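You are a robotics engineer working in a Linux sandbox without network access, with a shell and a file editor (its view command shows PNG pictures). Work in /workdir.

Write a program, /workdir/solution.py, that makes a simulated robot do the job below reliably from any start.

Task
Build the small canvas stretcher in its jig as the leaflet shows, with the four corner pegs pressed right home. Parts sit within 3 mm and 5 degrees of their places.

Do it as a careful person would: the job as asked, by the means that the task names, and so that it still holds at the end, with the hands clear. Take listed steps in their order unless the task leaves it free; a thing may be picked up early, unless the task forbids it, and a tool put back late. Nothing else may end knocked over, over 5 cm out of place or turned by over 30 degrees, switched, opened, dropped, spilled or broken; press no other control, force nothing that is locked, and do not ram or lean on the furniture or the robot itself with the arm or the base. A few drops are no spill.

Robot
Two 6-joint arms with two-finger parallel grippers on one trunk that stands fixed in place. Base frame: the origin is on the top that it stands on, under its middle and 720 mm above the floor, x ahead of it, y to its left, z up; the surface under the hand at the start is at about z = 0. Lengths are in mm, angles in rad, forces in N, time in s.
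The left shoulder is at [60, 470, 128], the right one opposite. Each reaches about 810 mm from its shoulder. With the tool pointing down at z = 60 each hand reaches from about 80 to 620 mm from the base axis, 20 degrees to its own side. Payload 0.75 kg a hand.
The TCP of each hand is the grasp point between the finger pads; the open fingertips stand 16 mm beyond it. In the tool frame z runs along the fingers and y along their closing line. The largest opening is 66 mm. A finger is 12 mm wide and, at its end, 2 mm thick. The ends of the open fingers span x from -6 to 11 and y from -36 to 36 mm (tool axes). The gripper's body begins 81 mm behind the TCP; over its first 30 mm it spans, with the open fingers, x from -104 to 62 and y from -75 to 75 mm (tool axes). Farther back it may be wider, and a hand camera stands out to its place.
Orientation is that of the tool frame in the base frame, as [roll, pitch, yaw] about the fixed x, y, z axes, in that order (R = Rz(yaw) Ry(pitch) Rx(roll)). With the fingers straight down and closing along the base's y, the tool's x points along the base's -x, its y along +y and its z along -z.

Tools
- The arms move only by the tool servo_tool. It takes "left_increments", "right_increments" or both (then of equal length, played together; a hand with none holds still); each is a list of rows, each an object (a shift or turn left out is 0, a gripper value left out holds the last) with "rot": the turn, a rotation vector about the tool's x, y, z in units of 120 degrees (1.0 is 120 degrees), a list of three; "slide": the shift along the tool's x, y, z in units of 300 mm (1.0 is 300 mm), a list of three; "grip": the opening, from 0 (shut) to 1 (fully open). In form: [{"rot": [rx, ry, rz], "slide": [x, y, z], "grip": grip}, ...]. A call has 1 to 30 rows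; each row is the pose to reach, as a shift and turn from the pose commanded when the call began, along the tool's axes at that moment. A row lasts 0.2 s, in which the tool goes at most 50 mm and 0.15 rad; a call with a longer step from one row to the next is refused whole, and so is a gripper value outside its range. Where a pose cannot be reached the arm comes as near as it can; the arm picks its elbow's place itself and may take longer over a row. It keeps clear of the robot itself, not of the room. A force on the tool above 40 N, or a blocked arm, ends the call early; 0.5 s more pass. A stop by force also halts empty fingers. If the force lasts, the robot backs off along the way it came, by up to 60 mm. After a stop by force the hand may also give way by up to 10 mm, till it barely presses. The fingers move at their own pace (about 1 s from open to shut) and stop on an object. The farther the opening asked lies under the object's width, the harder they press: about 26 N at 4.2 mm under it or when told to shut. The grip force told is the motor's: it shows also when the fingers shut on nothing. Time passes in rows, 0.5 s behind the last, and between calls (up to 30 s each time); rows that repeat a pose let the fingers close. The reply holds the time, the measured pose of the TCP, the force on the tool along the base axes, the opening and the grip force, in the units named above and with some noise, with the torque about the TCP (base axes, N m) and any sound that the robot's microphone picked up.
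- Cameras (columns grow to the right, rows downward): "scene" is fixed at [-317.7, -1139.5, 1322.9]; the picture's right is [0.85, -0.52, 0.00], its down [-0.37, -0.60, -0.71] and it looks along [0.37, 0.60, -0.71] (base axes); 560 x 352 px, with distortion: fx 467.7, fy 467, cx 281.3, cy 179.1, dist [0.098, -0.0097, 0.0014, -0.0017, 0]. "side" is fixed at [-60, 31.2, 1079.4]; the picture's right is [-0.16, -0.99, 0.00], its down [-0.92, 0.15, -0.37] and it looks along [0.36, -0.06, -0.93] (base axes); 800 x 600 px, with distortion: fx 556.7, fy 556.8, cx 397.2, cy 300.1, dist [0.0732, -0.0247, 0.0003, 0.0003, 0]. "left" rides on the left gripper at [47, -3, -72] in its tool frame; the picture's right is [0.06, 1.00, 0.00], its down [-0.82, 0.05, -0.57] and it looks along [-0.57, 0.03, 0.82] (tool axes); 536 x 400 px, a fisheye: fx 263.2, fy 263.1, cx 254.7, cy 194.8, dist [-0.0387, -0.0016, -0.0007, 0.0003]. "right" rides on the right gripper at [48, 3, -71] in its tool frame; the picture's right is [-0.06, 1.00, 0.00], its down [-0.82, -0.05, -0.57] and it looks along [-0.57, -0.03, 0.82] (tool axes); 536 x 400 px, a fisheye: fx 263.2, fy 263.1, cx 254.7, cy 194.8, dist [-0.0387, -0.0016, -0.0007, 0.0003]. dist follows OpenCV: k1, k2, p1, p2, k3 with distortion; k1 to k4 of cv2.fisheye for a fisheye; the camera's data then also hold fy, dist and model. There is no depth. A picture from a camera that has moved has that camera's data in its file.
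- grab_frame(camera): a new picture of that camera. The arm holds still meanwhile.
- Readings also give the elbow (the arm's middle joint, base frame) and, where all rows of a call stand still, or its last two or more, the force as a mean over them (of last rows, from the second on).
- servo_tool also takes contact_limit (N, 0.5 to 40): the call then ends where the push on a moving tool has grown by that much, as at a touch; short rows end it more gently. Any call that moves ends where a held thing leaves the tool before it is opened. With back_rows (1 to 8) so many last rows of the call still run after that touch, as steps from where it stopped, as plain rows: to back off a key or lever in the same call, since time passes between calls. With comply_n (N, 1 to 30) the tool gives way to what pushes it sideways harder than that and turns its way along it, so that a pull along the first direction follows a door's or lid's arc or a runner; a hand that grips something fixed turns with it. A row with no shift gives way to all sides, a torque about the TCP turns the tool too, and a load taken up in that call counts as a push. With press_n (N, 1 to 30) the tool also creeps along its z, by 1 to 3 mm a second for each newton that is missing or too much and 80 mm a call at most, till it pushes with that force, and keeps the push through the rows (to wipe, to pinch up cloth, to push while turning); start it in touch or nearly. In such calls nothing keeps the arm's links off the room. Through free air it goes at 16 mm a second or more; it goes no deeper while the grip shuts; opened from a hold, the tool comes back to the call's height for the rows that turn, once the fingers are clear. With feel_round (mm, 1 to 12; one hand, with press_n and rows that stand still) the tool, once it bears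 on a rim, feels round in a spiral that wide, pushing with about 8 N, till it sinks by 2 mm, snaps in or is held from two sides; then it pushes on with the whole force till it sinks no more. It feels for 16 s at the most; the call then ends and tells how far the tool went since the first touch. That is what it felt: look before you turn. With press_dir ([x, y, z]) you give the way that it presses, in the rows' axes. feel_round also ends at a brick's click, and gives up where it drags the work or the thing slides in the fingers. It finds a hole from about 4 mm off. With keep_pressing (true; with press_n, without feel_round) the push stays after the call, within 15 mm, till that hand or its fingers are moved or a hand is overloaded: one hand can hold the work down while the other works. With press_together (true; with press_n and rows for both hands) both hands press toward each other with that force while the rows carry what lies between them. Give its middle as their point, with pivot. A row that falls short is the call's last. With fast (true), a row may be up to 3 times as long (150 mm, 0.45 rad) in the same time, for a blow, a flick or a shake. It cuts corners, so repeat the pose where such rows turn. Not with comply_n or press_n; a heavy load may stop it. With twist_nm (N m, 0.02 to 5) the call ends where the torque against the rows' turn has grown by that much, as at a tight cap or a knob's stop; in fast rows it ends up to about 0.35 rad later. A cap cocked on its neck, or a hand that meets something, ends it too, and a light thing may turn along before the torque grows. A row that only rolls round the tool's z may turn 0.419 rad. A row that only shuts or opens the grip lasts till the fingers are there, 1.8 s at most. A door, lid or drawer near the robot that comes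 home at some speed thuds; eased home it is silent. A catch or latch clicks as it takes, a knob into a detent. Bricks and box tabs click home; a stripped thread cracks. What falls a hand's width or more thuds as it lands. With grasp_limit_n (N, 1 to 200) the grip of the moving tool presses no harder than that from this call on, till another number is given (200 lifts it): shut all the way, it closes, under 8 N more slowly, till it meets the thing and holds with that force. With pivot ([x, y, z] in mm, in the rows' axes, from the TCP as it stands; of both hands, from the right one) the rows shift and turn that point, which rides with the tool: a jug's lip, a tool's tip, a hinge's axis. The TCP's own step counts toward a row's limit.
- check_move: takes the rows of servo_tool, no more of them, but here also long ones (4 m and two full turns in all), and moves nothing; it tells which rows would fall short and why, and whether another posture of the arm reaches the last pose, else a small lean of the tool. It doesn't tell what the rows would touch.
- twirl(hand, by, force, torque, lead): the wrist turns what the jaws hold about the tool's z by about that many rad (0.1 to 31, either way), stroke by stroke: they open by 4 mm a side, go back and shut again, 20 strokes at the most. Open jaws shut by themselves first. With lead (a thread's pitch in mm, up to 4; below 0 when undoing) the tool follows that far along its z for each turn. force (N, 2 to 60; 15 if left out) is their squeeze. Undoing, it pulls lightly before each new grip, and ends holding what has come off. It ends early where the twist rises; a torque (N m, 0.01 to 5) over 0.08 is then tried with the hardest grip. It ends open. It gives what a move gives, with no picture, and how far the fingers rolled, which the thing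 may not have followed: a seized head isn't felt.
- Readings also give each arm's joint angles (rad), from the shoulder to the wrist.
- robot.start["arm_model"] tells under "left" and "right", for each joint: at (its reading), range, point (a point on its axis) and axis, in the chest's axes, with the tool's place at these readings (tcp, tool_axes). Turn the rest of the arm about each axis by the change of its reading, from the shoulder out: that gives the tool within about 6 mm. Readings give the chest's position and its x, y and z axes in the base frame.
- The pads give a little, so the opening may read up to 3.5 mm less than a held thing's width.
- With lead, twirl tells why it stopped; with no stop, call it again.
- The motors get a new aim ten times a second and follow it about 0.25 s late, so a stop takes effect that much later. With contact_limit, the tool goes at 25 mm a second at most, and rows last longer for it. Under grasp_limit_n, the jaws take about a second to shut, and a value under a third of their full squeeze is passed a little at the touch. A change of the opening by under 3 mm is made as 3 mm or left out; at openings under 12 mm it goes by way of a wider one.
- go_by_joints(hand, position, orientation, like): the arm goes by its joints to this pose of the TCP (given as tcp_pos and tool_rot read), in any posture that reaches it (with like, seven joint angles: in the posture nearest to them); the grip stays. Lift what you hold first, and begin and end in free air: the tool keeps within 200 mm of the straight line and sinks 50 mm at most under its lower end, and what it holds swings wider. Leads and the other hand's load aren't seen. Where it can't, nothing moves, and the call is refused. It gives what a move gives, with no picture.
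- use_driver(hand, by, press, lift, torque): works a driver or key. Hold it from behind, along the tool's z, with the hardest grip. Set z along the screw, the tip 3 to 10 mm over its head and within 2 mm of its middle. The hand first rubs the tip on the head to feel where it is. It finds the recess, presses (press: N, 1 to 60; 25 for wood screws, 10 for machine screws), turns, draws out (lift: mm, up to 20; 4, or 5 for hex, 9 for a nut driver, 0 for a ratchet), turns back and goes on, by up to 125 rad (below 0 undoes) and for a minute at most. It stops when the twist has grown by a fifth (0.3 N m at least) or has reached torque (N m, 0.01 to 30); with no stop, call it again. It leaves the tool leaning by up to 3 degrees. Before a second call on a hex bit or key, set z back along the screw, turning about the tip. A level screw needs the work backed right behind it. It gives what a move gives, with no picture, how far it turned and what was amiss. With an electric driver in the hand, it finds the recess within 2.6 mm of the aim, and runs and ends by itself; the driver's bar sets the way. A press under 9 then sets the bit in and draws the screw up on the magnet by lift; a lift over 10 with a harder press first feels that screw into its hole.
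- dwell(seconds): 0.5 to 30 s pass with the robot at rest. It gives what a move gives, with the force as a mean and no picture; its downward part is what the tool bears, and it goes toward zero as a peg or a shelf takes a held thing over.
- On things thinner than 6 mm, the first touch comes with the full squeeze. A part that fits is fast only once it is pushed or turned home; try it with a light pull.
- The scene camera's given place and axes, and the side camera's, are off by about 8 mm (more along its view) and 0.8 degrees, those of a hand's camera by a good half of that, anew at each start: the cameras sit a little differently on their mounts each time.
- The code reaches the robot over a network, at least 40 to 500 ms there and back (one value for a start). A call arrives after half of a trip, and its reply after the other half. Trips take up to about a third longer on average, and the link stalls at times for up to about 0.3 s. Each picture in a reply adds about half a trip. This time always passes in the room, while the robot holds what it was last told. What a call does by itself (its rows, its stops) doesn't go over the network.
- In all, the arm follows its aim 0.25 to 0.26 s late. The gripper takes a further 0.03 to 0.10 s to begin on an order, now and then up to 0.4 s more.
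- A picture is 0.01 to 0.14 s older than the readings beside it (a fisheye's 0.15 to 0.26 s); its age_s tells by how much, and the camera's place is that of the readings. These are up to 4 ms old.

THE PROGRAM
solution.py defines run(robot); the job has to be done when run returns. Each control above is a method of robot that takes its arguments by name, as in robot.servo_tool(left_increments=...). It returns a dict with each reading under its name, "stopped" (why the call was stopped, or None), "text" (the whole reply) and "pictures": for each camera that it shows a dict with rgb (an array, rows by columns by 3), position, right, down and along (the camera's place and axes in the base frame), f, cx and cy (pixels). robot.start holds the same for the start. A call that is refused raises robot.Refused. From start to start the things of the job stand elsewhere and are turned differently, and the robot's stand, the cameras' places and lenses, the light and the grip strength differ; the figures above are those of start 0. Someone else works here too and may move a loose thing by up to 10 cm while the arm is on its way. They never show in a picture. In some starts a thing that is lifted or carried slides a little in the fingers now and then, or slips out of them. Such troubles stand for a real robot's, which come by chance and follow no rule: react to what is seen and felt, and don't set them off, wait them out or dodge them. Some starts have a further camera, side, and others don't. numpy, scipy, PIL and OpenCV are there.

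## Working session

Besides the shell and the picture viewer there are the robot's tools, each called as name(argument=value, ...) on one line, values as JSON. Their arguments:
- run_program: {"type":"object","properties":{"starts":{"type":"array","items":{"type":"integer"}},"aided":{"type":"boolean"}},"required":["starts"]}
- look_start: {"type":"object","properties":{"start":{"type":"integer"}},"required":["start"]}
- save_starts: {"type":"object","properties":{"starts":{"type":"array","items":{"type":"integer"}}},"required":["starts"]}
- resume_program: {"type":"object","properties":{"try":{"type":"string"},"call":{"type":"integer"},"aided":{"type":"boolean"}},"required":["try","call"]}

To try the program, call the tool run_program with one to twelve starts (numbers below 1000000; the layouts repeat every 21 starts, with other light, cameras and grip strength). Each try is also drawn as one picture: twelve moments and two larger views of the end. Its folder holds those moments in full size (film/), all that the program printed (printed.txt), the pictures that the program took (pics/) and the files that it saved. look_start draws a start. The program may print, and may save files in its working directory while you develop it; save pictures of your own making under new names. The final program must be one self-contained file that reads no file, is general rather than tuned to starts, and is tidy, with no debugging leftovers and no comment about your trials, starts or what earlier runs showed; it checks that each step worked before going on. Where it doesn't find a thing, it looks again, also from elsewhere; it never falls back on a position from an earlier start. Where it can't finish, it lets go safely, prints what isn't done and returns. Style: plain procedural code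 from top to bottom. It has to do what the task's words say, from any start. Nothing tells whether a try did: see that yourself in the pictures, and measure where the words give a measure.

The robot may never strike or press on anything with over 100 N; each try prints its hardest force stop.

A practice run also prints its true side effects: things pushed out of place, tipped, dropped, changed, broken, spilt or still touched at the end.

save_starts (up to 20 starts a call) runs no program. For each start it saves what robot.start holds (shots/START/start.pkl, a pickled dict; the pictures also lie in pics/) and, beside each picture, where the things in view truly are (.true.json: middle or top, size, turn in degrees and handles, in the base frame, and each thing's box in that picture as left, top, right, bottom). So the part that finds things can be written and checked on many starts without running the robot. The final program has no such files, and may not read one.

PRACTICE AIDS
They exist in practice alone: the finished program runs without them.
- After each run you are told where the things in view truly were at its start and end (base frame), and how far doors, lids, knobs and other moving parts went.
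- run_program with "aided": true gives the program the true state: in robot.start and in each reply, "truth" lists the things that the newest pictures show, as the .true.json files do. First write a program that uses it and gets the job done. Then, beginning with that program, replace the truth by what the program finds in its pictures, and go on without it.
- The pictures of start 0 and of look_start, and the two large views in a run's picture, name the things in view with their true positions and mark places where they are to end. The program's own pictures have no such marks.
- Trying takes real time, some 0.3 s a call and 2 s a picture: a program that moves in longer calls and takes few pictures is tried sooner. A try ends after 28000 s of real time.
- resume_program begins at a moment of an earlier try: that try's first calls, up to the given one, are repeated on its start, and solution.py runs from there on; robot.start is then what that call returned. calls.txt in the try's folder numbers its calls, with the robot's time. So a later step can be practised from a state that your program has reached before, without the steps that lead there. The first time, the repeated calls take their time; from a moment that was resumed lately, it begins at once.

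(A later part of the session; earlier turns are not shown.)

```bash
cd /workdir; cat src/c_edges.py src/d_arm.py
```

```text
# ---------------------------------------------------------------- pictures

def to_pixels(lens, points):
    fx, fy, cx, cy, k = lens
    r = np.maximum(np.hypot(points[..., 0], points[..., 1]), 1e-9)
    angle = np.arctan2(r, points[..., 2])
    scale = angle * np.polyval([k[3], k[2], k[1], k[0], 1], angle ** 2) / r
    return np.stack([fx * points[..., 0] * scale + cx, fy * points[..., 1] * scale + cy], -1)


def to_rays(lens, pixels):
    fx, fy, cx, cy, k = lens
    x, y = (pixels[..., 0] - cx) / fx, (pixels[..., 1] - cy) / fy
    angle = r = np.maximum(np.hypot(x, y), 1e-9)
    for _ in range(5):
        angle = r / np.polyval([k[3], k[2], k[1], k[0], 1], angle ** 2)
    return np.stack([x / r * np.sin(angle), y / r * np.sin(angle), np.cos(angle)], -1)


def sample(image, pixels):
    """The image at these pixels (rows by columns by 2)."""
    return cv2.remap(image, pixels.astype(np.float32), None, cv2.INTER_LINEAR, borderMode=cv2.BORDER_REPLICATE)


def make_view(picture):
    """A hand camera's picture: shade and hue, and behind them brightness and red less blue in linear light."""
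    rgb = np.asarray(picture["rgb"], np.float32)
    lens = (picture["f"], picture["fy"], picture["cx"], picture["cy"], list(picture["dist"]))
    light = cv2.GaussianBlur((rgb / 255) ** 2.2, (0, 0), 0.7)
    red, bright, blue = light[..., 0], light @ np.float32([0.3, 0.55, 0.15]), light[..., 2]
    shade, hue = np.log(bright + 0.01), np.log((red + 0.01) / (blue + 0.01))
    return dict(rgb=rgb, lens=lens, shade=shade, hue=hue, tint=np.dstack([shade, hue, bright, red - blue]))


def finger_outline(opening, side):
    """A finger's outline as its hand's camera sees it (tool axes): from the knuckle over the tip to the root."""
    return (np.array([(14.55, 17.6, -20), (7.43, 1.9, 16), (7.43, 0, 16), (-2.43, 0, 16), (-11.15, 2.4, -8),
                      (-21.1, 5.15, -35), (-32, 8.2, -65)]) + (0, opening / 2, 0)) * (1, side, 1)


def mark_room(view, mount, opening):
    """For each pixel, how far it is from the gripper and from the rim of the lens."""
    rows, columns = view["rgb"].shape[:2]
    free = np.zeros((rows, columns), np.uint8)
    cv2.circle(free, np.int32(view["lens"][2:4]), int(0.98 * view["lens"][0]), 1, -1)
    free[[0, -1]] = free[:, [0, -1]] = 0
    outlines = [np.array([(-17, -150, -60), (-17, 0, -60), (-17, 150, -60), (-17, 150, -120), (-17, -150, -120)])]
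    for side in (-1, 1):
        line = finger_outline(opening, side)
        outlines.append(np.r_[line[:1] + [(0, 150 * side, 0), (0, 12 * side, 0)], line, line[-1:] + (0, 150 * side, 0)])
    for line in outlines:
        line = np.concatenate([np.linspace(a, b, 8) for a, b in zip(line, line[1:])])
        cv2.fillPoly(free, [np.int32(np.round(to_pixels(view["lens"], carry(inverse(mount), line))))], 0)
    view["room"] = cv2.distanceTransform(free, cv2.DIST_L2, 3)


def cast(rays, bodies):
    """What camera rays meet first among bodies (shape, pose in the camera): depth, body, face, paint, sideways."""
    depth = np.full(len(rays), 1e5)
    body, face = np.full(len(rays), -1), np.zeros(len(rays))
    paint, sideways = np.full(len(rays), TABLE), np.zeros(len(rays), int)
    for number, (shape, T) in enumerate(bodies):
        eye, ways = -T[:3, :3].T @ T[:3, 3], rays @ T[:3, :3]
        for normals, offsets, faces, colour, middle, radius in shape["solids"]:
            gap = np.linalg.norm(middle - eye)
            near = np.flatnonzero(ways @ (middle - eye) > (np.sqrt(gap ** 2 - radius ** 2) if gap > radius else -gap))
            if not len(near):
                continue
            slope = ways[near] @ normals.T + 1e-12
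            reach = (offsets - normals @ eye) / slope
            entries = np.where(slope < 0, reach, -1e9)
            side, entry = entries.argmax(1), entries.max(1)
            met = (entry > 0) & (entry < np.where(slope > 0, reach, 1e9).min(1)) & (entry < depth[near] - 1e-6)
            near, side = near[met], side[met]
            depth[near], body[near], face[near], paint[near] = entry[met], number, faces[side], colour
            sideways[near] = np.abs(normals[side, 2]) < 0.8
        mine = np.flatnonzero(body == number)
        spots = eye + ways[mine] * depth[mine, None]
        for x, y, r, z in shape["bores"]:
            inside = mine[(np.hypot(spots[:, 0] - x, spots[:, 1] - y) < r) & (np.abs(spots[:, 2] - z) < 0.01)]
            face[inside], paint[inside] = 0.5, BORE
    return depth, body, face, paint, sideways


def edge_points(shape, T):
    """The shape's edges, with the flanks of its rods as the camera sees them."""
    points, tangents = [shape["points"]], [shape["tangents"]]
    eye = inverse(T)[:3, 3]
    for x, y, r, z0, z1, _ in shape["rods"]:
        gap = np.hypot(eye[0] - x, eye[1] - y)
        heights = np.arange(z0 + 0.75, z1, 1.5)
        for sign in (-1, 1) if gap > 1.5 * r else ():
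            angle = np.arctan2(eye[1] - y, eye[0] - x) + sign * np.arccos(r / gap)
            points.append(np.outer(heights, UP) + (x + r * np.cos(angle), y + r * np.sin(angle), 0))
            tangents.append(np.tile(UP, (len(heights), 1)))
    return np.concatenate(points), np.concatenate(tangents)


def clear_edges(view, bodies, wanted, clear=3.0):
    """Points on the wanted bodies' edges that lie in plain sight, with the step in tint to expect across each."""
    lens, found = view["lens"], []
    for number in wanted:
        shape, T = bodies[number]
        points, tangents = edge_points(shape, T)
        seen = carry(T, points)
        pixels = to_pixels(lens, seen)
        along = to_pixels(lens, seen + tangents @ T[:3, :3].T) - pixels
        keep = (sample(view["room"], pixels[None])[0] > 4.5) & (seen[:, 2] > 5) & (np.linalg.norm(along, axis=1) > 0.15)
        found.append(np.c_[np.full(len(points), number), points, pixels, unit(along) @ [[0, 1], [-1, 0]],
                           np.linalg.norm(seen, axis=1), np.abs(tangents[:, np.ptp(points, axis=0).argmax()])][keep])
    found = np.concatenate(found)
    pixels, across = found[:, 4:6], found[:, 6:8]
    probes = pixels + across * np.array([-clear, -0.4, 0.4, clear])[:, None, None]
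    depth, body, face, paint, sideways = (a.reshape(4, -1) for a in cast(to_rays(lens, probes).reshape(-1, 3), bodies))
    same = (body[1:] == body[:-1]) & (face[1:] == face[:-1])
    own = (body[1:3] == found[:, 0]) & (np.abs(depth[1:3] - found[:, 8]) < 3 + 0.015 * found[:, 8])
    contrast = TINT[paint[2], sideways[2]] - TINT[paint[1], sideways[1]]
    dark = np.isin(paint, (PEG, BORE))
    plain = same | (dark[1:] & dark[:-1])
    keep = np.flatnonzero(plain[0] & ~same[1] & plain[2] & own.any(0) & (np.abs(contrast).max(1) > 0.3))
    cells = np.c_[found[keep, 0], np.floor(pixels[keep] / 2.5)]
    keep = keep[np.unique(cells, axis=0, return_index=True)[1]]
    return dict(body=found[keep, 0].astype(int), point=found[keep, 1:4], pixel=pixels[keep], across=across[keep],
                contrast=contrast[keep], crease=(paint[1] == paint[2])[keep], crosswise=found[keep, 9] < 0.8)


def edge_peaks(view, pixels, across, contrast, reach):
    """The three best steps across each edge point: how far off (pixels), and how strong in the way expected."""
    offsets = np.arange(-2 * np.ceil(reach) - 4, 2 * np.ceil(reach) + 5) / 2
    line = pixels[:, None] + across[:, None] * offsets[:, None]
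    aside = (across @ [[0, -1], [1, 0]])[:, None]
    profile = sum(sample(view["tint"], line + k * aside) for k in (-1, 0, 1)) / 3
    steep = np.linalg.norm(profile[:, 3:-1, 2:] - profile[:, 1:-3, 2:], axis=2)
    before, peak, after = steep[:, :-2], steep[:, 1:-1], steep[:, 2:]
    where = offsets[3:-3] + 0.25 * (before - after) / np.minimum(before - 2 * peak + after, -1e-6)
    rise = ((profile[:, 6:, :2] - profile[:, :-6, :2]) * (1, 1.5) * unit(contrast)[:, None]).sum(2)
    strength = np.where((peak > before) & (peak >= after) & (np.abs(where) <= reach), np.maximum(rise, 0), 0)
    best = np.argsort(-strength, axis=1)[:, :3]
    return np.take_along_axis(where, best, 1), np.take_along_axis(strength, best, 1)


def edge_slopes(lens, T, points, across):
    """Pixels of a body's points, and how they move across their edges with a small step of that body."""
    seen = carry(T, points)
    pixels = to_pixels(lens, seen)
    push = np.stack([((to_pixels(lens, seen + 0.01 * axis) - pixels) * across).sum(1) / 0.01
                     for axis in T[:3, :3].T], 1)
    return pixels, np.c_[push, np.cross(points, push)]


# ---------------------------------------------------------------- arms

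SHOULDER = {"left": np.array([60.0, 470, 128]), "right": np.array([60.0, -470, 128])}
UPPER_ARM, FOREARM, HAND = np.array([59.55, 0, 300]), 300.0, 199.8
JOINT_RANGE = np.array([(-2.2, -1.6, 0.45, -2.6, 0.2, -2.9), (2.2, 1.13, 2.95, 2.6, 2.05, 2.9)])
# How far a joint's aim must lead before it moves, and while it moves.
DEAD_BAND = np.array([6.5, 16, 12, 4, 5, 8]) / 1000
DRAG = 0.72 * DEAD_BAND
STIFFNESS = 2e5  # of a joint, N mm a radian
DITHER = [(1.3 - 0.08 * k) * (-1) ** (k // 2) for k in range(10)] + [0, 0]
FULL_OPENING = 66.0
# Standard deviations of a joint reading's steady error, and of its play from picture to picture.
JOINT_ERROR = np.array([2, 2, 2, 4, 2.5, 2.5]) * DEG
JOINT_PLAY = np.array([3, 3, 3, 5, 4, 10]) / 1000


class Setback(Exception):
    """A step did not work out; the job takes stock and tries again."""


def about_y(angle):
    c, s = np.cos(angle), np.sin(angle)
    return np.array([[c, 0, s], [0, 1, 0], [-s, 0, c]])


def about_z(angle):
    c, s = np.cos(angle), np.sin(angle)
    return np.array([[c, -s, 0], [s, c, 0], [0, 0, 1]])


def downward(heading, lean=0.0):
    """Tool axes with the camera facing along heading and the fingers leaning that way."""
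    return about_z(heading) @ about_y(np.pi - lean)


def tool_pose(hand, q):
    upper = about_z(q[0]) @ about_y(q[1])
    fore = upper @ about_y(q[2])
    axes = fore @ about_z(q[3]) @ about_y(q[4]) @ about_z(q[5])
    return pose(SHOULDER[hand] + upper @ UPPER_ARM + fore[:, 2] * FOREARM + axes[:, 2] * HAND, axes)


def joints_for(hand, T):
    """The joints for a tool pose (or many), elbow up; a straight elbow where it is out of reach."""
    x, y, z = np.moveaxis(T[..., :3, 3] - T[..., :3, 2] * HAND - SHOULDER[hand], -1, 0)
    upper, crank = np.linalg.norm(UPPER_ARM), np.arctan2(UPPER_ARM[0], UPPER_ARM[2])
    bend = np.arccos(np.clip((x * x + y * y + z * z - upper ** 2 - FOREARM ** 2) / (2 * upper * FOREARM), -1, 1))
    swing = np.arctan2(y, x)
    lean = np.arctan2(np.hypot(x, y), z) - crank - np.arctan2(FOREARM * np.sin(bend), upper + FOREARM * np.cos(bend))
    cs, ss, cp, sp = np.cos(swing), np.sin(swing), np.cos(lean + bend + crank), np.sin(lean + bend + crank)
    rest = np.stack([cs * cp, ss * cp, -sp, -ss, cs, 0 * cs, cs * sp, ss * sp, cp], -1).reshape(*cs.shape, 3, 3) @ T[..., :3, :3]
    return np.stack([swing, lean, bend + crank, np.arctan2(rest[..., 1, 2], rest[..., 0, 2]),
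                     np.arccos(np.clip(rest[..., 2, 2], -1, 1)), np.arctan2(rest[..., 2, 1], -rest[..., 2, 0])], -1)


def joint_slopes(hand, q, rider):
    """The step of something that rides on the tool, in its own axes, for each radian of each joint."""
    back = inverse(tool_pose(hand, q) @ rider)
    return np.array([step_of(back @ tool_pose(hand, q + 1e-5 * axis) @ rider) for axis in np.eye(6)]).T / 1e-5


def make_arm(robot, hand):
    arm = dict(hand=hand, offset=np.zeros(6), local=np.zeros(6), sag=np.zeros(6), sights=[],
               doubt=np.diag(JOINT_ERROR ** 2), parked=False, load=None, failed=[], snapped=False)
    take_readings(arm, robot.start)
    picture = robot.grab_frame(camera=hand)["pictures"][hand]
    camera = pose(picture["position"], np.array([picture["right"], picture["down"], picture["along"]]).T)
    arm["mount"] = arm["drawn_mount"] = nudge(step_of(inverse(tool_pose(hand, arm["read"])) @ camera))
    arm["aim"] = resting_aim(arm)
    return arm


def take_readings(arm, reply):
    hand = arm["hand"]
    axes = Rotation.from_euler("xyz", reply[hand + "_tool_rot"]).as_matrix()
    arm.update(read=joints_for(hand, pose(reply[hand + "_tcp_pos"], axes)), opening=reply[hand + "_opening"],
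               force=np.array(reply[hand + "_ft_force"]), snapped=arm["snapped"] or "snap" in reply.get("text", ""))


def joints_now(arm):
    """The true joints: the readings with what the pictures have shown of their errors."""
    return arm["read"] + arm["offset"] + arm["local"]


def tool_now(arm):
    return tool_pose(arm["hand"], joints_now(arm))


def aim_for(arm, q):
    """The aims that bring the joints to these true angles, against the readings' errors and the arm's weight."""
    reach = np.sin(q[..., 1]) * UPPER_ARM[2] + np.cos(q[..., 1]) * UPPER_ARM[0] + np.sin(q[..., 1] + q[..., 2]) * FOREARM
    sag = np.multiply.outer(reach, (0, 4.2e-5, 0.8e-5, 0, 0, 0)) + (0, 0, 0.007, 0, 0, 0) + arm["sag"]
    return q - arm["offset"] - arm["local"] - sag


def resting_aim(arm):
    return aim_for(arm, joints_now(arm))


def rows_for(arm, aims):
    back = inverse(tool_pose(arm["hand"], arm["aim"]))
    steps = [step_of(back @ tool_pose(arm["hand"], aim)) for aim in aims]
    for before, step in zip(steps, steps[1:]):
        step[3:] = min(step[3:], step[3:] - 2 * np.pi * unit(step[3:]), key=lambda spin: np.linalg.norm(spin - before[3:]))
    return [{"slide": (step[:3] / 300).tolist(), "rot": (step[3:] / (120 * DEG)).tolist()} for step in steps]


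def stride(hand, a, b):
    """The step between two sets of joints, as a share of what one row may do."""
    step = step_of(inverse(tool_pose(hand, a)) @ tool_pose(hand, b))
    return max(np.linalg.norm(step[:3]) / 48, np.linalg.norm(step[3:]) / 0.143)


def play(robot, arm, aims, opening=None):
    """Give the joints these aims, one a row."""
    aims = np.concatenate([np.linspace(a, b, int(stride(arm["hand"], a, b)) + 2)[1:]
                           for a, b in zip([arm["aim"], *aims], aims)])
    for first in range(0, len(aims), 30):
        rows = rows_for(arm, aims[first:first + 30])
        if opening is not None:
            rows[0]["grip"] = min(1.0, float(opening) / FULL_OPENING)
        reply = robot.servo_tool(**{arm["hand"] + "_increments": rows})
        take_readings(arm, reply)
        arm["aim"] = aims[first:first + 30][-1]
        if reply["stopped"] or "out of reach" in reply["text"]:
            arm["aim"] = resting_aim(arm)
            raise Setback(reply["stopped"] or f"the {arm['hand']} arm fell short of its aim")


def renew_aim(robot, arm):
    """Tell the arm, in free air, to be where it is, so that its aim is known again."""
    arm["sag"] = np.zeros(6)
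    arm["aim"] = resting_aim(arm)
    T = tool_pose(arm["hand"], arm["aim"])
    angles = Rotation.from_matrix(T[:3, :3]).as_euler("xyz")
    take_readings(arm, robot.go_by_joints(hand=arm["hand"], position=T[:3, 3].tolist(), orientation=angles.tolist()))


def follow(robot, arm, path, pace=0.85, opening=None):
    """Go along a path of true joints, easing in and out, with each aim leading by its dead band."""
    path = np.array([joints_now(arm), *path])
    length = np.cumsum([0] + [stride(arm["hand"], a, b) + 1e-6 for a, b in zip(path, path[1:])])
    count = int(length[-1] / pace) + 3
    speed = np.minimum(np.minimum(np.arange(count) + 1, count - np.arange(count)), 3)
    marks = np.r_[0, np.cumsum(speed)] / speed.sum() * length[-1]
    way = np.array([np.interp(marks, length, joint) for joint in path.T]).T
    lead = np.clip(np.diff(way, axis=0) * count / 0.004, -1, 1) * DRAG
    aims = aim_for(arm, way[1:]) + lead
    first, last = aim_for(arm, way[0]) + 0.8 * lead[0], aim_for(arm, way[-1])
    play(robot, arm, [first, *aims, aims[-1], last], opening)


def go_straight(robot, arm, T, pace=0.4, opening=None):
    start = tool_now(arm)
    shift, spin = T[:3, 3] - start[:3, 3], turn_of(T[:3, :3] @ start[:3, :3].T)
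    shares = np.linspace(0, 1, int(np.linalg.norm(shift) / 15 + np.linalg.norm(spin) / 0.1) + 2)[1:]
    poses = np.array([pose(start[:3, 3] + share * shift, turn(share * spin) @ start[:3, :3]) for share in shares])
    follow(robot, arm, joints_for(arm["hand"], poses), pace, opening)


def shake(robot, arm, aim, band):
    """Swing the aim to and fro, less and less, so that friction leaves the joints in the middle of their dead bands."""
    play(robot, arm, [aim + share * band for share in DITHER])


def settle(robot, arm, T, within=np.inf):
    """Bring the tool, in free air, to rest at this pose, and learn how far the joints sag there."""
    q = joints_for(arm["hand"], T)
    for _ in range(2):
        shake(robot, arm, aim_for(arm, q), DEAD_BAND)
        miss = np.linalg.norm(tool_now(arm)[:3, 3] - T[:3, 3])
        LOG("SAG", arm["hand"], q, (arm["read"] - arm["aim"]) * 1000, miss)
        if miss > 18:
            raise Setback(f"the {arm['hand']} arm is held up")
        arm["sag"] = np.clip(0.8 * arm["sag"] + 0.5 * (joints_now(arm) - q), -DEAD_BAND, DEAD_BAND)
        if miss < within:
            break


def lead_for(arm, q, force):
    """How far each joint's aim must lead, at these joints, for the fingertips to push straight down with this force."""
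    levers = (tool_pose(arm["hand"], q)[:3, :3] @ joint_slopes(arm["hand"], q, pose((2.5, 0, 16)))[:3])[2]
    return -levers * force / STIFFNESS


def set_fingers(robot, arm, opening):
    play(robot, arm, [arm["aim"]] * 2, opening)
```

```bash
cd /workdir; cat src/e_fit.py src/f_find.py
```

```text
# ---------------------------------------------------------------- fitting shapes to a picture

# Standard deviations of what the joints leave unexplained in a camera's pose.
CAMERA_PLAY = np.array([0.4, 0.4, 0.4, 0.002, 0.002, 0.002])


def finger_edges(lens, mount, opening):
    """Points on both fingers' outlines, their pixels, and the way out of the fingers there."""
    points, tangents = [], []
    for side in (-1, 1):
        line = finger_outline(opening, side)
        for first, count in ((0, 14), (2, 6), (3, 10), (4, 10)):
            along = line[first + 1] - line[first]
            points.append(line[first] + np.outer(np.linspace(0.15, 0.85, count), along))
            tangents.append(np.tile(unit(along) * side, (count, 1)))
    points, tangents = np.concatenate(points), np.concatenate(tangents)
    pixels = to_pixels(lens, carry(inverse(mount), points))
    return points, pixels, unit(to_pixels(lens, carry(inverse(mount), points + tangents)) - pixels) @ [[0, 1], [-1, 0]]


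def fit_mount(mount, views):
    """Where the camera sits on its hand, from the outline of the fingers in these views."""
    shifts = np.stack(np.meshgrid(np.arange(-15, 16), np.arange(-12, 13), np.arange(-24, 25, 2)), -1).reshape(-1, 3)
    score = 0
    for view in views:
        points, _, across = finger_edges(view["lens"], mount, view["opening"])
        pixels = to_pixels(view["lens"], carry(inverse(mount), points[::3] - shifts[:, None]))
        rise = sample(view["shade"], pixels + 2.5 * across[::3]) - sample(view["shade"], pixels - 2.5 * across[::3])
        score = score + np.clip(rise, -0.3, 0.8).mean(1)

    def moved(step):
        return pose(step[:3]) @ mount @ pose(axes=turn(step[3:]))

    def misses(step):
        gaps = [((to_pixels(lens, carry(inverse(moved(step)), points)) - pixels) * across).sum(1) / 0.3
                for lens, points, pixels, across in marks]
        return np.concatenate(gaps + [step / (5, 5, 8, 0.006, 0.006, 0.006)])

    step = np.r_[shifts[score.argmax()], 0.0, 0, 0]
    for reach in (4.0, 2.0):
        marks = []
        for view in views:
            points, pixels, across = finger_edges(view["lens"], moved(step), view["opening"])
            where, strength = edge_peaks(view, pixels, across, np.tile((1.0, 0), (len(points), 1)), reach)
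            good = strength[:, 0] > 0.25
            marks.append((view["lens"], points[good], (pixels + across * where[:, :1])[good], across[good]))
        step = least_squares(misses, step, loss="soft_l1", x_scale="jac").x
    return moved(step)


def camera_spread(arm, read, doubt):
    """The covariance of the camera's pose, in its own axes, for joints with this doubt."""
    slopes = joint_slopes(arm["hand"], read + arm["offset"], arm["mount"])
    return slopes @ (doubt + np.diag(JOINT_PLAY ** 2)) @ slopes.T + np.diag(CAMERA_PLAY ** 2)


def fit_view(view, camera, spread, things, spreads, reaches, held=None):
    """Bring the camera and some of the things onto the picture's edges.

    spreads maps a thing's number to the covariance of its pose, or to None for a landmark; other things only hide
    what is behind them. Thing number held rides with the camera. Gives the camera, the things' poses, for each thing
    its count of edge points, the share of them that fit and that share among its crosswise edges, and last the
    weight of the landmarks on the camera's pose.
    """
    free = [number for number, own in spreads.items() if own is not None]
    priors = [camera] + [inverse(camera) @ things[n]["pose"] if n == held else things[n]["pose"] for n in free]
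    stiffness = block_diag(*[np.linalg.inv(own) for own in [spread] + [spreads[n] for n in free]])
    state = list(priors)

    def in_camera(number):
        T = state[1 + free.index(number)] if number in free else things[number]["pose"]
        return T if number == held else inverse(state[0]) @ T

    for reach in reaches:
        edges = clear_edges(view, [(KIT[thing["kind"]], in_camera(n)) for n, thing in enumerate(things)], spreads)
        edges = {key: values[~edges["crease"] | (reach <= 4)] for key, values in edges.items()}
        body, across = edges["body"], edges["across"]
        if not len(body):
            return camera, [thing["pose"] for thing in things], {n: (0, 0.0, 0.0) for n in spreads}, np.zeros((6, 6))
        where, strength = edge_peaks(view, edges["pixel"], across, edges["contrast"], reach)
        sure = (strength > 0.13) * (np.minimum(strength, 0.6) / (np.minimum(strength[:, :1], 0.6) + 1e-6)) ** 1.5
        for sweep in range(5):
            slopes, shift, depth = np.zeros((len(body), len(stiffness))), np.zeros(len(body)), np.ones(len(body))
            for number in set(body):
                own, T = body == number, in_camera(number)
                seen = carry(T, edges["point"][own])
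                pixels, push = edge_slopes(view["lens"], np.eye(4), seen, across[own])
                shift[own], depth[own] = ((pixels - edges["pixel"][own]) * across[own]).sum(1), np.linalg.norm(seen, axis=1)
                if number != held:
                    slopes[own, :6] = -push
                if number in free:
                    first, push = 6 + 6 * free.index(number), push[:, :3] @ T[:3, :3]
                    slopes[own, first:first + 6] = np.c_[push, np.cross(edges["point"][own], push)]
            noise = np.hypot(0.35, 50 / depth)
            gaps = where - shift[:, None]
            trust = sure / (1 + (gaps / np.maximum(noise, reach / 2 / (1 + sweep))[:, None]) ** 2)
            best = trust.argmax(1)[:, None]
            gap = np.take_along_axis(gaps, best, 1)[:, 0]
            weight = np.take_along_axis(trust, best, 1)[:, 0] / noise ** 2 / 6
            drift = np.concatenate([step_of(inverse(prior) @ T) for prior, T in zip(priors, state)])
            steps = np.linalg.solve(slopes.T @ (slopes * weight[:, None]) + stiffness,
                                    slopes.T @ (weight * gap) - stiffness @ drift)
            state = [T @ nudge(step) for T, step in zip(state, steps.reshape(-1, 6))]
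    fitting = ((np.abs(gaps) < 2.2 * noise[:, None]) & (sure > 0.3)).any(1)
    marks = ~np.isin(body, free)
    view["fit"] = dict(edges, fitting=fitting, pixel=edges["pixel"] + across * shift[:, None])
    shares = {n: ((body == n).sum(), fitting[body == n].sum() / max(1, (body == n).sum()),
                  np.r_[fitting[(body == n) & edges["crosswise"]], 1, 1].mean()) for n in spreads}
    return (state[0], [state[0] @ in_camera(n) for n in range(len(things))], shares,
            slopes[marks, :6].T @ (slopes[marks, :6] * weight[marks, None]))


def note_sight(arm, view, camera, jig, weight):
    """Keep what a picture of the jig says about the arm's joints."""
    spread = np.linalg.inv(weight + np.diag([1e-3] * 3 + [10] * 3)) + camera_spread(arm, view["read"], np.zeros((6, 6)))
    arm["sights"].append((view["read"], inverse(jig) @ camera, np.linalg.cholesky(np.linalg.inv(spread)).T))


def calibrate(arms, jig):
    """The joints' errors and the jig's pose that best explain all sights of it."""
    def misses(x):
        found = [x[3:] / np.tile(JOINT_ERROR, len(arms))]
        for arm, offset in zip(arms, x[3:].reshape(-1, 6)):
            found += [scale @ step_of(inverse(flat(x[0], x[1], 0, x[2]) @ camera)
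                                      @ tool_pose(arm["hand"], read + offset) @ arm["mount"])
                      for read, camera, scale in arm["sights"]]
        return np.concatenate(found)

    start = np.concatenate([[jig[0, 3], jig[1, 3], yaw_of(jig)]] + [arm["offset"] for arm in arms])
    fit = least_squares(misses, start, loss="soft_l1", f_scale=2, x_scale=np.r_[1, 1, np.full(len(start) - 2, 0.003)], ftol=1e-4)
    slopes = fit.jac[:, 3:]
    doubt = np.linalg.inv(slopes.T @ slopes)
    for number, arm in enumerate(arms):
        own = slice(6 * number, 6 * number + 6)
        arm.update(offset=fit.x[3:][own], doubt=doubt[own, own], local=np.zeros(6))
    return flat(fit.x[0], fit.x[1], 0, fit.x[2])


def seen_from_above(view, camera, channel, grid):
    """A channel of the picture at a grid of places, and where these are in plain sight."""
    pixels = to_pixels(view["lens"], carry(inverse(camera), grid))
    return sample(view[channel], pixels), sample(view["room"], pixels) > 2


def place_grid(middle, half, cell, z):
    steps = np.arange(-half, half + cell / 2, cell)
    x, y = np.meshgrid(middle[0] + steps, middle[1] + steps, indexing="ij")
    return np.stack([x, y, np.full(x.shape, float(z))], -1)


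def search_jig(view, camera):
    """The jig's pose and the camera's, from the cold plate and its warm blocks; the camera may be off by degrees."""
    spots, patterns = place_grid((0, 0), 216, 4, 0), []
    for yaw in np.arange(-15, 16, 3) * DEG:
        x, y = np.abs(spots @ about_z(yaw))[..., :2].transpose(2, 0, 1)
        blocks = ((x > 86) & (y > 116) & ((x > 120) | (y > 150))) | ((x > 77) & (x < 90) & (y > 85) & (y < 112))
        plate, near = (x < 137.5) & (y < 167.5), (x < 160) & (y < 190)
        pattern = np.where(plate, np.where(blocks & (x < 134) & (y < 164), 3, -0.3 - 0.7 * ((x > 115) | (y > 145))), near)
        patterns.append((yaw, np.float32(pattern - pattern[near].mean() * near)))
    grid, guesses = place_grid((320, 0), 420, 4, 14), []
    for tilt in [(a * DEG, b * DEG, 0) for a in range(-9, 10, 3) for b in range(-9, 10, 3) if a * a + b * b < 100]:
        tilted = pose(camera[:3, 3], turn(tilt) @ camera[:3, :3])
        hue, clear = seen_from_above(view, tilted, "hue", grid)
        hue = np.float32(np.clip(hue - np.percentile(hue[clear], 8) - 0.3, -0.2, 0.2) * clear)
        for yaw, pattern in patterns:
            score = cv2.matchTemplate(hue, pattern, cv2.TM_CCORR)
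            i, j = np.unravel_index(score.argmax(), score.shape)
            guesses.append((score[i, j], flat(*grid[i + 54, j + 54, :2], 0, yaw), tilted))
    spread = np.diag([15, 15, 15, 0.05, 0.05, 0.05]) ** 2
    for _, jig, tilted in sorted(guesses, key=lambda guess: -guess[0])[:6]:
        fitted, _, shares, weight = fit_view(view, tilted, spread, [dict(kind="jig", pose=jig)], {0: None}, (12, 12, 8, 5, 3, 2))
        if shares[0][0] > 150 and shares[0][1] > 0.72:
            return jig, fitted, weight
    return None


# ---------------------------------------------------------------- finding the parts

COUNT = dict(long=2, short=2, cross=1, brace=4, block=1, peg=4)
HALF = dict(jig=(137.5, 167.5), long=(150, 15), short=(120, 15), cross=(120, 15), brace=(75.6, 12), block=(75, 18))
MAP_CORNER, MAP_SIZE, MAP_CELL = np.array([-100.0, -720.0]), (420, 680), 2.0


def is_lying(thing):
    return thing["kind"] == "peg" and abs(thing["pose"][2, 2]) < 0.7


def lying_peg(x, y, heading, floor=0.0):
    return pose((x, y, floor + 5), about_z(heading) @ about_y(np.pi / 2))


def resting_spread(thing, shift, spin):
    """The covariance of a resting thing's pose: it may be shifted and turned, and tilted if it is perched on others."""
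    axes = block_diag(thing["pose"][:3, :3], thing["pose"][:3, :3])
    upright = (2, 0.04, 0.04) if thing.get("perched") else (0.2, 0.002, 0.002)
    return axes.T @ np.diag([shift, shift, *upright, spin]) ** 2 @ axes


def on_table(jig, points):
    """Whether places lie on the open table: short of its edges, the wall and the leaflet."""
    x, y = points[..., 0] - jig[0, 3], points[..., 1] - jig[1, 3]
    return (x > -400) & (x < 350) & (y > -535) & (y < 560) & ((x < 195) | (np.abs(y) > 180))


def height_map(things, without=()):
    """The height of these things' tops over the map, but for those of some paints."""
    heights = np.full(MAP_SIZE, -1, np.float32)
    tops = [carry(thing["pose"], np.c_[corners, np.full(len(corners), z1)]) for thing in things if not is_lying(thing)
            for corners, _, z1, paint in KIT[thing["kind"]]["prisms"] if paint not in without]
    for top in sorted(tops, key=lambda top: top[0, 2]):
        cv2.fillPoly(heights, [np.int32(np.round((top[:, :2] - MAP_CORNER) / MAP_CELL)[:, ::-1])], top[:, 2].mean())
    return heights


def height_at(heights, points):
    cells = np.clip(np.int32(np.round((points[..., :2] - MAP_CORNER) / MAP_CELL)), 0, np.subtract(MAP_SIZE, 1))
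    return heights[cells[..., 0], cells[..., 1]]


def table_map(views, jig, z, known, see_through=(PLATE,)):
    """Shade and hue from above at height z, over those of the bare table; not a number where unseen or hidden."""
    grid = np.stack(np.meshgrid(*[np.arange(n) * MAP_CELL for n in MAP_SIZE], [z], indexing="ij"), -1)[:, :, 0]
    grid[..., :2] += MAP_CORNER
    table = on_table(jig, grid)
    bare = table & (np.abs(carry(inverse(jig), grid)[..., :2]) > HALF["jig"]).any(2)
    total, weights = np.zeros((*MAP_SIZE, 2)), np.zeros(MAP_SIZE)
    heights = cv2.dilate(height_map(known, see_through), np.ones((3, 3)))
    for view in views:
        tint, clear = seen_from_above(view, view["camera"], "tint", grid)
        away = grid - view["camera"][:3, 3]
        steep = -away[..., 2] / np.linalg.norm(away, axis=2)
        clear &= table & (steep > 0.45)
        for level in range(0, 48, 6):
            passing = grid[..., :2] + away[..., :2] * ((level - z) / away[..., 2:])
            clear &= height_at(heights, passing) < level - 0.5
        if (clear & bare).sum() < 500:
            continue
        tint, plain = tint[..., :2], np.float32(clear & bare)
        level = np.percentile(tint[plain > 0], 35, axis=0)
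        for allowed in ((1.5, 0.2), (0.45, 0.2)):
            chosen = np.float32(plain * (np.abs(tint - level) < allowed).all(2))
            sums = np.dstack([tint * chosen[..., None], chosen])
            sums = cv2.resize(cv2.GaussianBlur(cv2.resize(sums, None, fx=0.25, fy=0.25, interpolation=cv2.INTER_AREA), (0, 0), 5), MAP_SIZE[::-1])
            level = (sums[..., :2] + 1e-3 * level) / (sums[..., 2:] + 1e-3)
        headroom = np.clip(-level[..., :1], 0.2, 1)
        weight = clear * steep ** 8 * (300 / np.linalg.norm(away, axis=2) * headroom[..., 0]) ** 2
        total, weights = total + (tint - level) / headroom * weight[..., None], weights + weight
    return total / np.where(weights > 0, weights, np.nan)[..., None]


def pattern_for(kind):
    """Groups of places on a part that must look like it, and groups round it and in its holes that must not."""
    def line(a, b, count):
        return np.linspace(a, b, count)

    if kind == "peg":
        return ([line((a * 2, 0), (a * 13, 0), 3) for a in (-1, 1)],
                [line((-12, b * 10), (12, b * 10), 4) for b in (-1, 1)] + [line((a * 24, -2), (a * 24, 2), 2) for a in (-1, 1)])
    (length, width), mitre = HALF[kind], kind == "brace"
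    inside = [line((a * 8, b * (width - 5)), (a * (length - 5 - mitre * (15 + 7 * b)), b * (width - 5)), 6)
              for a in (-1, 1) for b in (-1, 1)]
    outside = [line((-0.6 * length, b * (width + 5)), (0.6 * length, b * (width + 5)), 8) for b in (-1, 1)]
    outside += [line((a * (length + 7 - 3 * mitre), -7), (a * (length + 7 - 17 * mitre), 7), 3) for a in (-1, 1)]
    if kind == "cross":
        return inside + [np.array([(-105.0, 0), (105, 0)])], outside
    return inside, outside + [np.array([bore[:2] for bore in KIT[kind]["bores"]], float)]


def match_pattern(looks, kind, count):
    """The best places (score, x, y, yaw) for a kind of part in a map of how much each cell looks like it."""
    inside, outside = pattern_for(kind)
    padded = np.nan_to_num(np.pad(looks.astype(np.float32), 90, constant_values=np.nan), nan=0.25 if kind == "peg" else 0.45)
    cells = np.argwhere(padded > 0.55)
    index, values = cells @ (padded.shape[1], 1), padded.ravel()
    best, angles = np.full(len(cells), -1.0), np.zeros(len(cells))
    for yaw in np.arange(0, 360 if kind == "brace" else 180, 10 if kind == "peg" else 3) * DEG:
        alive, levels = np.arange(len(cells)), []
        for number, group in enumerate(inside + outside):
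            steps = np.round(group @ about_z(yaw)[:2, :2].T / MAP_CELL).astype(int) @ (padded.shape[1], 1)
            level = values[index[alive, None] + steps].mean(1)
            keep = level > 0.4 if number < len(inside) else np.ones(len(alive), bool)
            alive, levels = alive[keep], [earlier[keep] for earlier in levels] + [level[keep]]
        high, low = np.array(levels[:len(inside)]), np.array(levels[len(inside):])
        score = (high.min(0) + high.mean(0) - low.max(0) - low.mean(0)) / 2
        better = score > best[alive]
        best[alive[better]], angles[alive[better]] = score[better], yaw
    places, found = (cells - 90) * MAP_CELL + MAP_CORNER, []
    while len(found) < count and len(best) and best.max() > 0.25:
        k = best.argmax()
        found.append((best[k], *places[k], angles[k]))
        best[(np.abs((places - places[k]) @ about_z(angles[k])[:2, :2]) < HALF.get(kind, (22, 10))).all(1)] = -1
    return found


def hull_points(thing):
    """Points all over a thing, no more than some millimetres apart."""
    return carry(thing["pose"], KIT[thing["kind"]]["points"][::3])


def distance_to(thing, points):
    """How far points are outside a thing (a little less than that near its corners); below 0 inside it."""
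    points = carry(inverse(thing["pose"]), points)
    return np.min([(points @ normals.T - offsets).max(-1) for normals, offsets, *_ in KIT[thing["kind"]]["solids"]], 0)


def best_views(thing, views):
    """The views that show enough of a thing, the best first."""
    points, ranking = hull_points(thing), []
    for number, view in enumerate(views):
        seen = carry(inverse(view["camera"]), points)
        clear = (sample(view["room"], to_pixels(view["lens"], seen)[None]) > 5).mean()
        if clear > 0.35:
            ranking.append((-clear ** 2 / np.linalg.norm(seen, axis=1).mean() ** 2, number))
    return [views[number] for _, number in sorted(ranking)]


def neighbours(things, thing):
    return [other for other in things if other is not thing and np.linalg.norm(other["pose"][:3, 3] - thing["pose"][:3, 3]) < 400]


def judge(thing, things, views):
    """Fit a supposed thing in the views that show it best; gives the share of its edges that are really there."""
    results = [(0, thing["pose"])]
    for view in best_views(thing, views)[:2]:
        _, poses, shares, _ = fit_view(view, view["camera"], view["spread"], [thing] + neighbours(things, thing),
                                       {0: resting_spread(thing, 3, 0.08)}, (8, 6, 4, 3, 2) if thing.get("perched") else (4, 3, 2))
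        results.append((shares[0][1] * (shares[0][0] >= 12), poses[0]))
        if results[-1][0] > 0.8:
            break
    share, thing["pose"] = max(results, key=lambda result: result[0])
    return share


def pegs_in_block(block, views):
    """The pegs that stand in the block: each hides some of the bright wood behind its hole."""
    holes = [bore[0] for bore in KIT["block"]["bores"]]
    shafts = np.array([[(x, 0, z) for z in np.arange(23, 42, 1.5)] for x in holes])
    wood = np.array([[(x, y, 18) for x in np.arange(-70, 71, 5) for y in (-12, 12)]])
    dark, weights = np.zeros(4), np.full(4, 1e-9)
    for view in best_views(block, views)[:3]:
        camera, poses, shares, _ = fit_view(view, view["camera"], view["spread"], [block], {0: resting_spread(block, 3, 0.03)}, (5, 3, 2))
        camera = inverse(poses[0]) @ camera
        eye = camera[:3, 3]
        behind = eye + (shafts - eye) * (eye[2] - 18) / (eye[2] - shafts[..., 2:])
        telling = ((np.abs(behind[..., :2]) < (73, 16)).all(2)
                   & (np.hypot(behind[..., :1] - holes, behind[..., 1:2]).min(2) > 8))
        shade, clear = seen_from_above(view, camera, "shade", shafts)
        bright, bright_clear = seen_from_above(view, camera, "shade", wood)
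        if shares[0][1] > 0.6 and bright_clear.any():
            weight = telling * clear / (eye @ eye) ** 2
            dark += (np.clip(np.median(bright[bright_clear]) - shade, 0, 1.2) * weight).sum(1) * 1e10
            weights += weight.sum(1) * 1e10
    LOG("standing", dark / weights, weights)
    return [dict(kind="peg", pose=block["pose"] @ pose((x, 0, 24))) for x, share in zip(holes, dark / weights) if share > 0.55]


def come_to_rest(kind, x, y, yaw, heights):
    """A bar or brace as it would lie at this spot, on whatever is under it."""
    under = np.concatenate([np.c_[np.linspace(a, b, 40) * 0.97, np.full(40, z0)] for corners, z0, _, _ in KIT[kind]["prisms"]
                            for a, b in ((corners[0], corners[1]), (corners[3], corners[2]), (corners[0], corners[2]))])
    floor = np.maximum(height_at(heights, carry(flat(x, y, 0, yaw), under)), 0) - under[:, 2]
    z, along, across = linprog((1, 0, 0), -np.c_[np.ones(len(under)), under[:, :2]], -floor,
                               bounds=[(0, None), (-0.4, 0.4), (-0.4, 0.4)]).x
    return dict(kind=kind, pose=flat(x, y, z, yaw) @ pose(axes=turn((across, -along, 0))), perched=z > 1)


def short_of(things):
    """The kinds of which the kit has more than these."""
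    return [kind for kind in COUNT if sum(thing["kind"] == kind for thing in things) < COUNT[kind]]


def accept(guesses, views, known):
    """Of guesses (score, thing), the best ones whose edges are there, that overlap nothing, and that the kit has."""
    found = []
    for score, thing in sorted(guesses, key=lambda guess: -guess[0]):
        kind, middle = thing["kind"], hull_points(thing) * 0.7 + 0.3 * hull_points(thing).mean(0)
        others = [other for other in known + found if other["kind"] == kind or not (other.get("seated") and thing.get("perched"))]
        if kind in short_of(known + found) and all(distance_to(other, middle).min() > -1 for other in others):
            share = judge(thing, known + found, views)
            LOG(kind, round(score, 2), thing["pose"][:3, 3].round(), round(share, 2))
            if (share + score > 1.35 and share > 0.3) if kind == "peg" else share > 0.62:
                found.append(thing)
    return found


def find_timber(views, known, levels):
    """The bars, the braces and the block that these views show besides the known things, at or near these heights."""
    heights, found = height_map(known), []
    for z in levels:
        kinds = [kind for kind in short_of(known + found) if kind != "peg"]
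        if kinds:
            shade, hue = table_map(views, known[0]["pose"], z, known + found).transpose(2, 0, 1)
            wood = np.clip(shade + 0.5 * hue, -0.1, 1)
            spots = [(kind, *spot) for kind in kinds for spot in match_pattern(wood, kind, COUNT[kind] + 3)]
            found += accept([(score, dict(kind=kind, pose=flat(x, y, 0, yaw))) for kind, score, x, y, yaw in spots if z < 20]
                            + [(score - 0.3, come_to_rest(kind, x, y, yaw, heights)) for kind, score, x, y, yaw in spots if len(levels) > 1],
                            views, known + found)
    return found + [peg for block in found if block["kind"] == "block" for peg in pegs_in_block(block, views)]


def find_pegs(views, known, floors, doubts):
    """The pegs that lie at these heights besides the known ones; last at spots where one was looked for in vain."""
    heights, found = height_map(known), []
    for floor in floors:
        if "peg" in short_of(known + found):
            see_through = (PLATE, WOOD, CHERRY) if floor > 20 else (PLATE,)
            shade, hue = table_map(views, known[0]["pose"], floor + 6, known + found, see_through).transpose(2, 0, 1)
            walnut = np.clip(np.minimum(hue / 0.32, (0.75 - shade) / 0.5), 0, 1)
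            walnut[cv2.dilate(np.uint8(np.abs(heights - floor) < 3), np.ones((13, 13))) == 0] = 0
            found += accept([(score - 0.1 * sum(np.hypot(*(doubt - (x, y))) < 8 for doubt in doubts), dict(kind="peg", pose=lying_peg(x, y, yaw, floor)))
                             for score, x, y, yaw in match_pattern(walnut, "peg", 10)
                             if abs(height_at(heights, np.array([x, y])) - floor) < 3], views, known + found)
    return found


def find_leaflet(views, jig):
    """How far to the left of the jig the leaflet leans on the wall: where the bright strip of its foot is."""
    shade = table_map(views, jig, 14, [])[..., 0]
    row, column = np.int32((jig[:2, 3] + (180, -290) - MAP_CORNER) / MAP_CELL)
    paper = np.nan_to_num(np.clip(shade[row:row + 6, max(column, 0):column + 350] * 3 - 1, -1, 1)).mean(0)
    return (max(column, 0) + np.convolve(paper, np.ones(211), "valid").argmax() + 105) * MAP_CELL + MAP_CORNER[1] - jig[1, 3]
```

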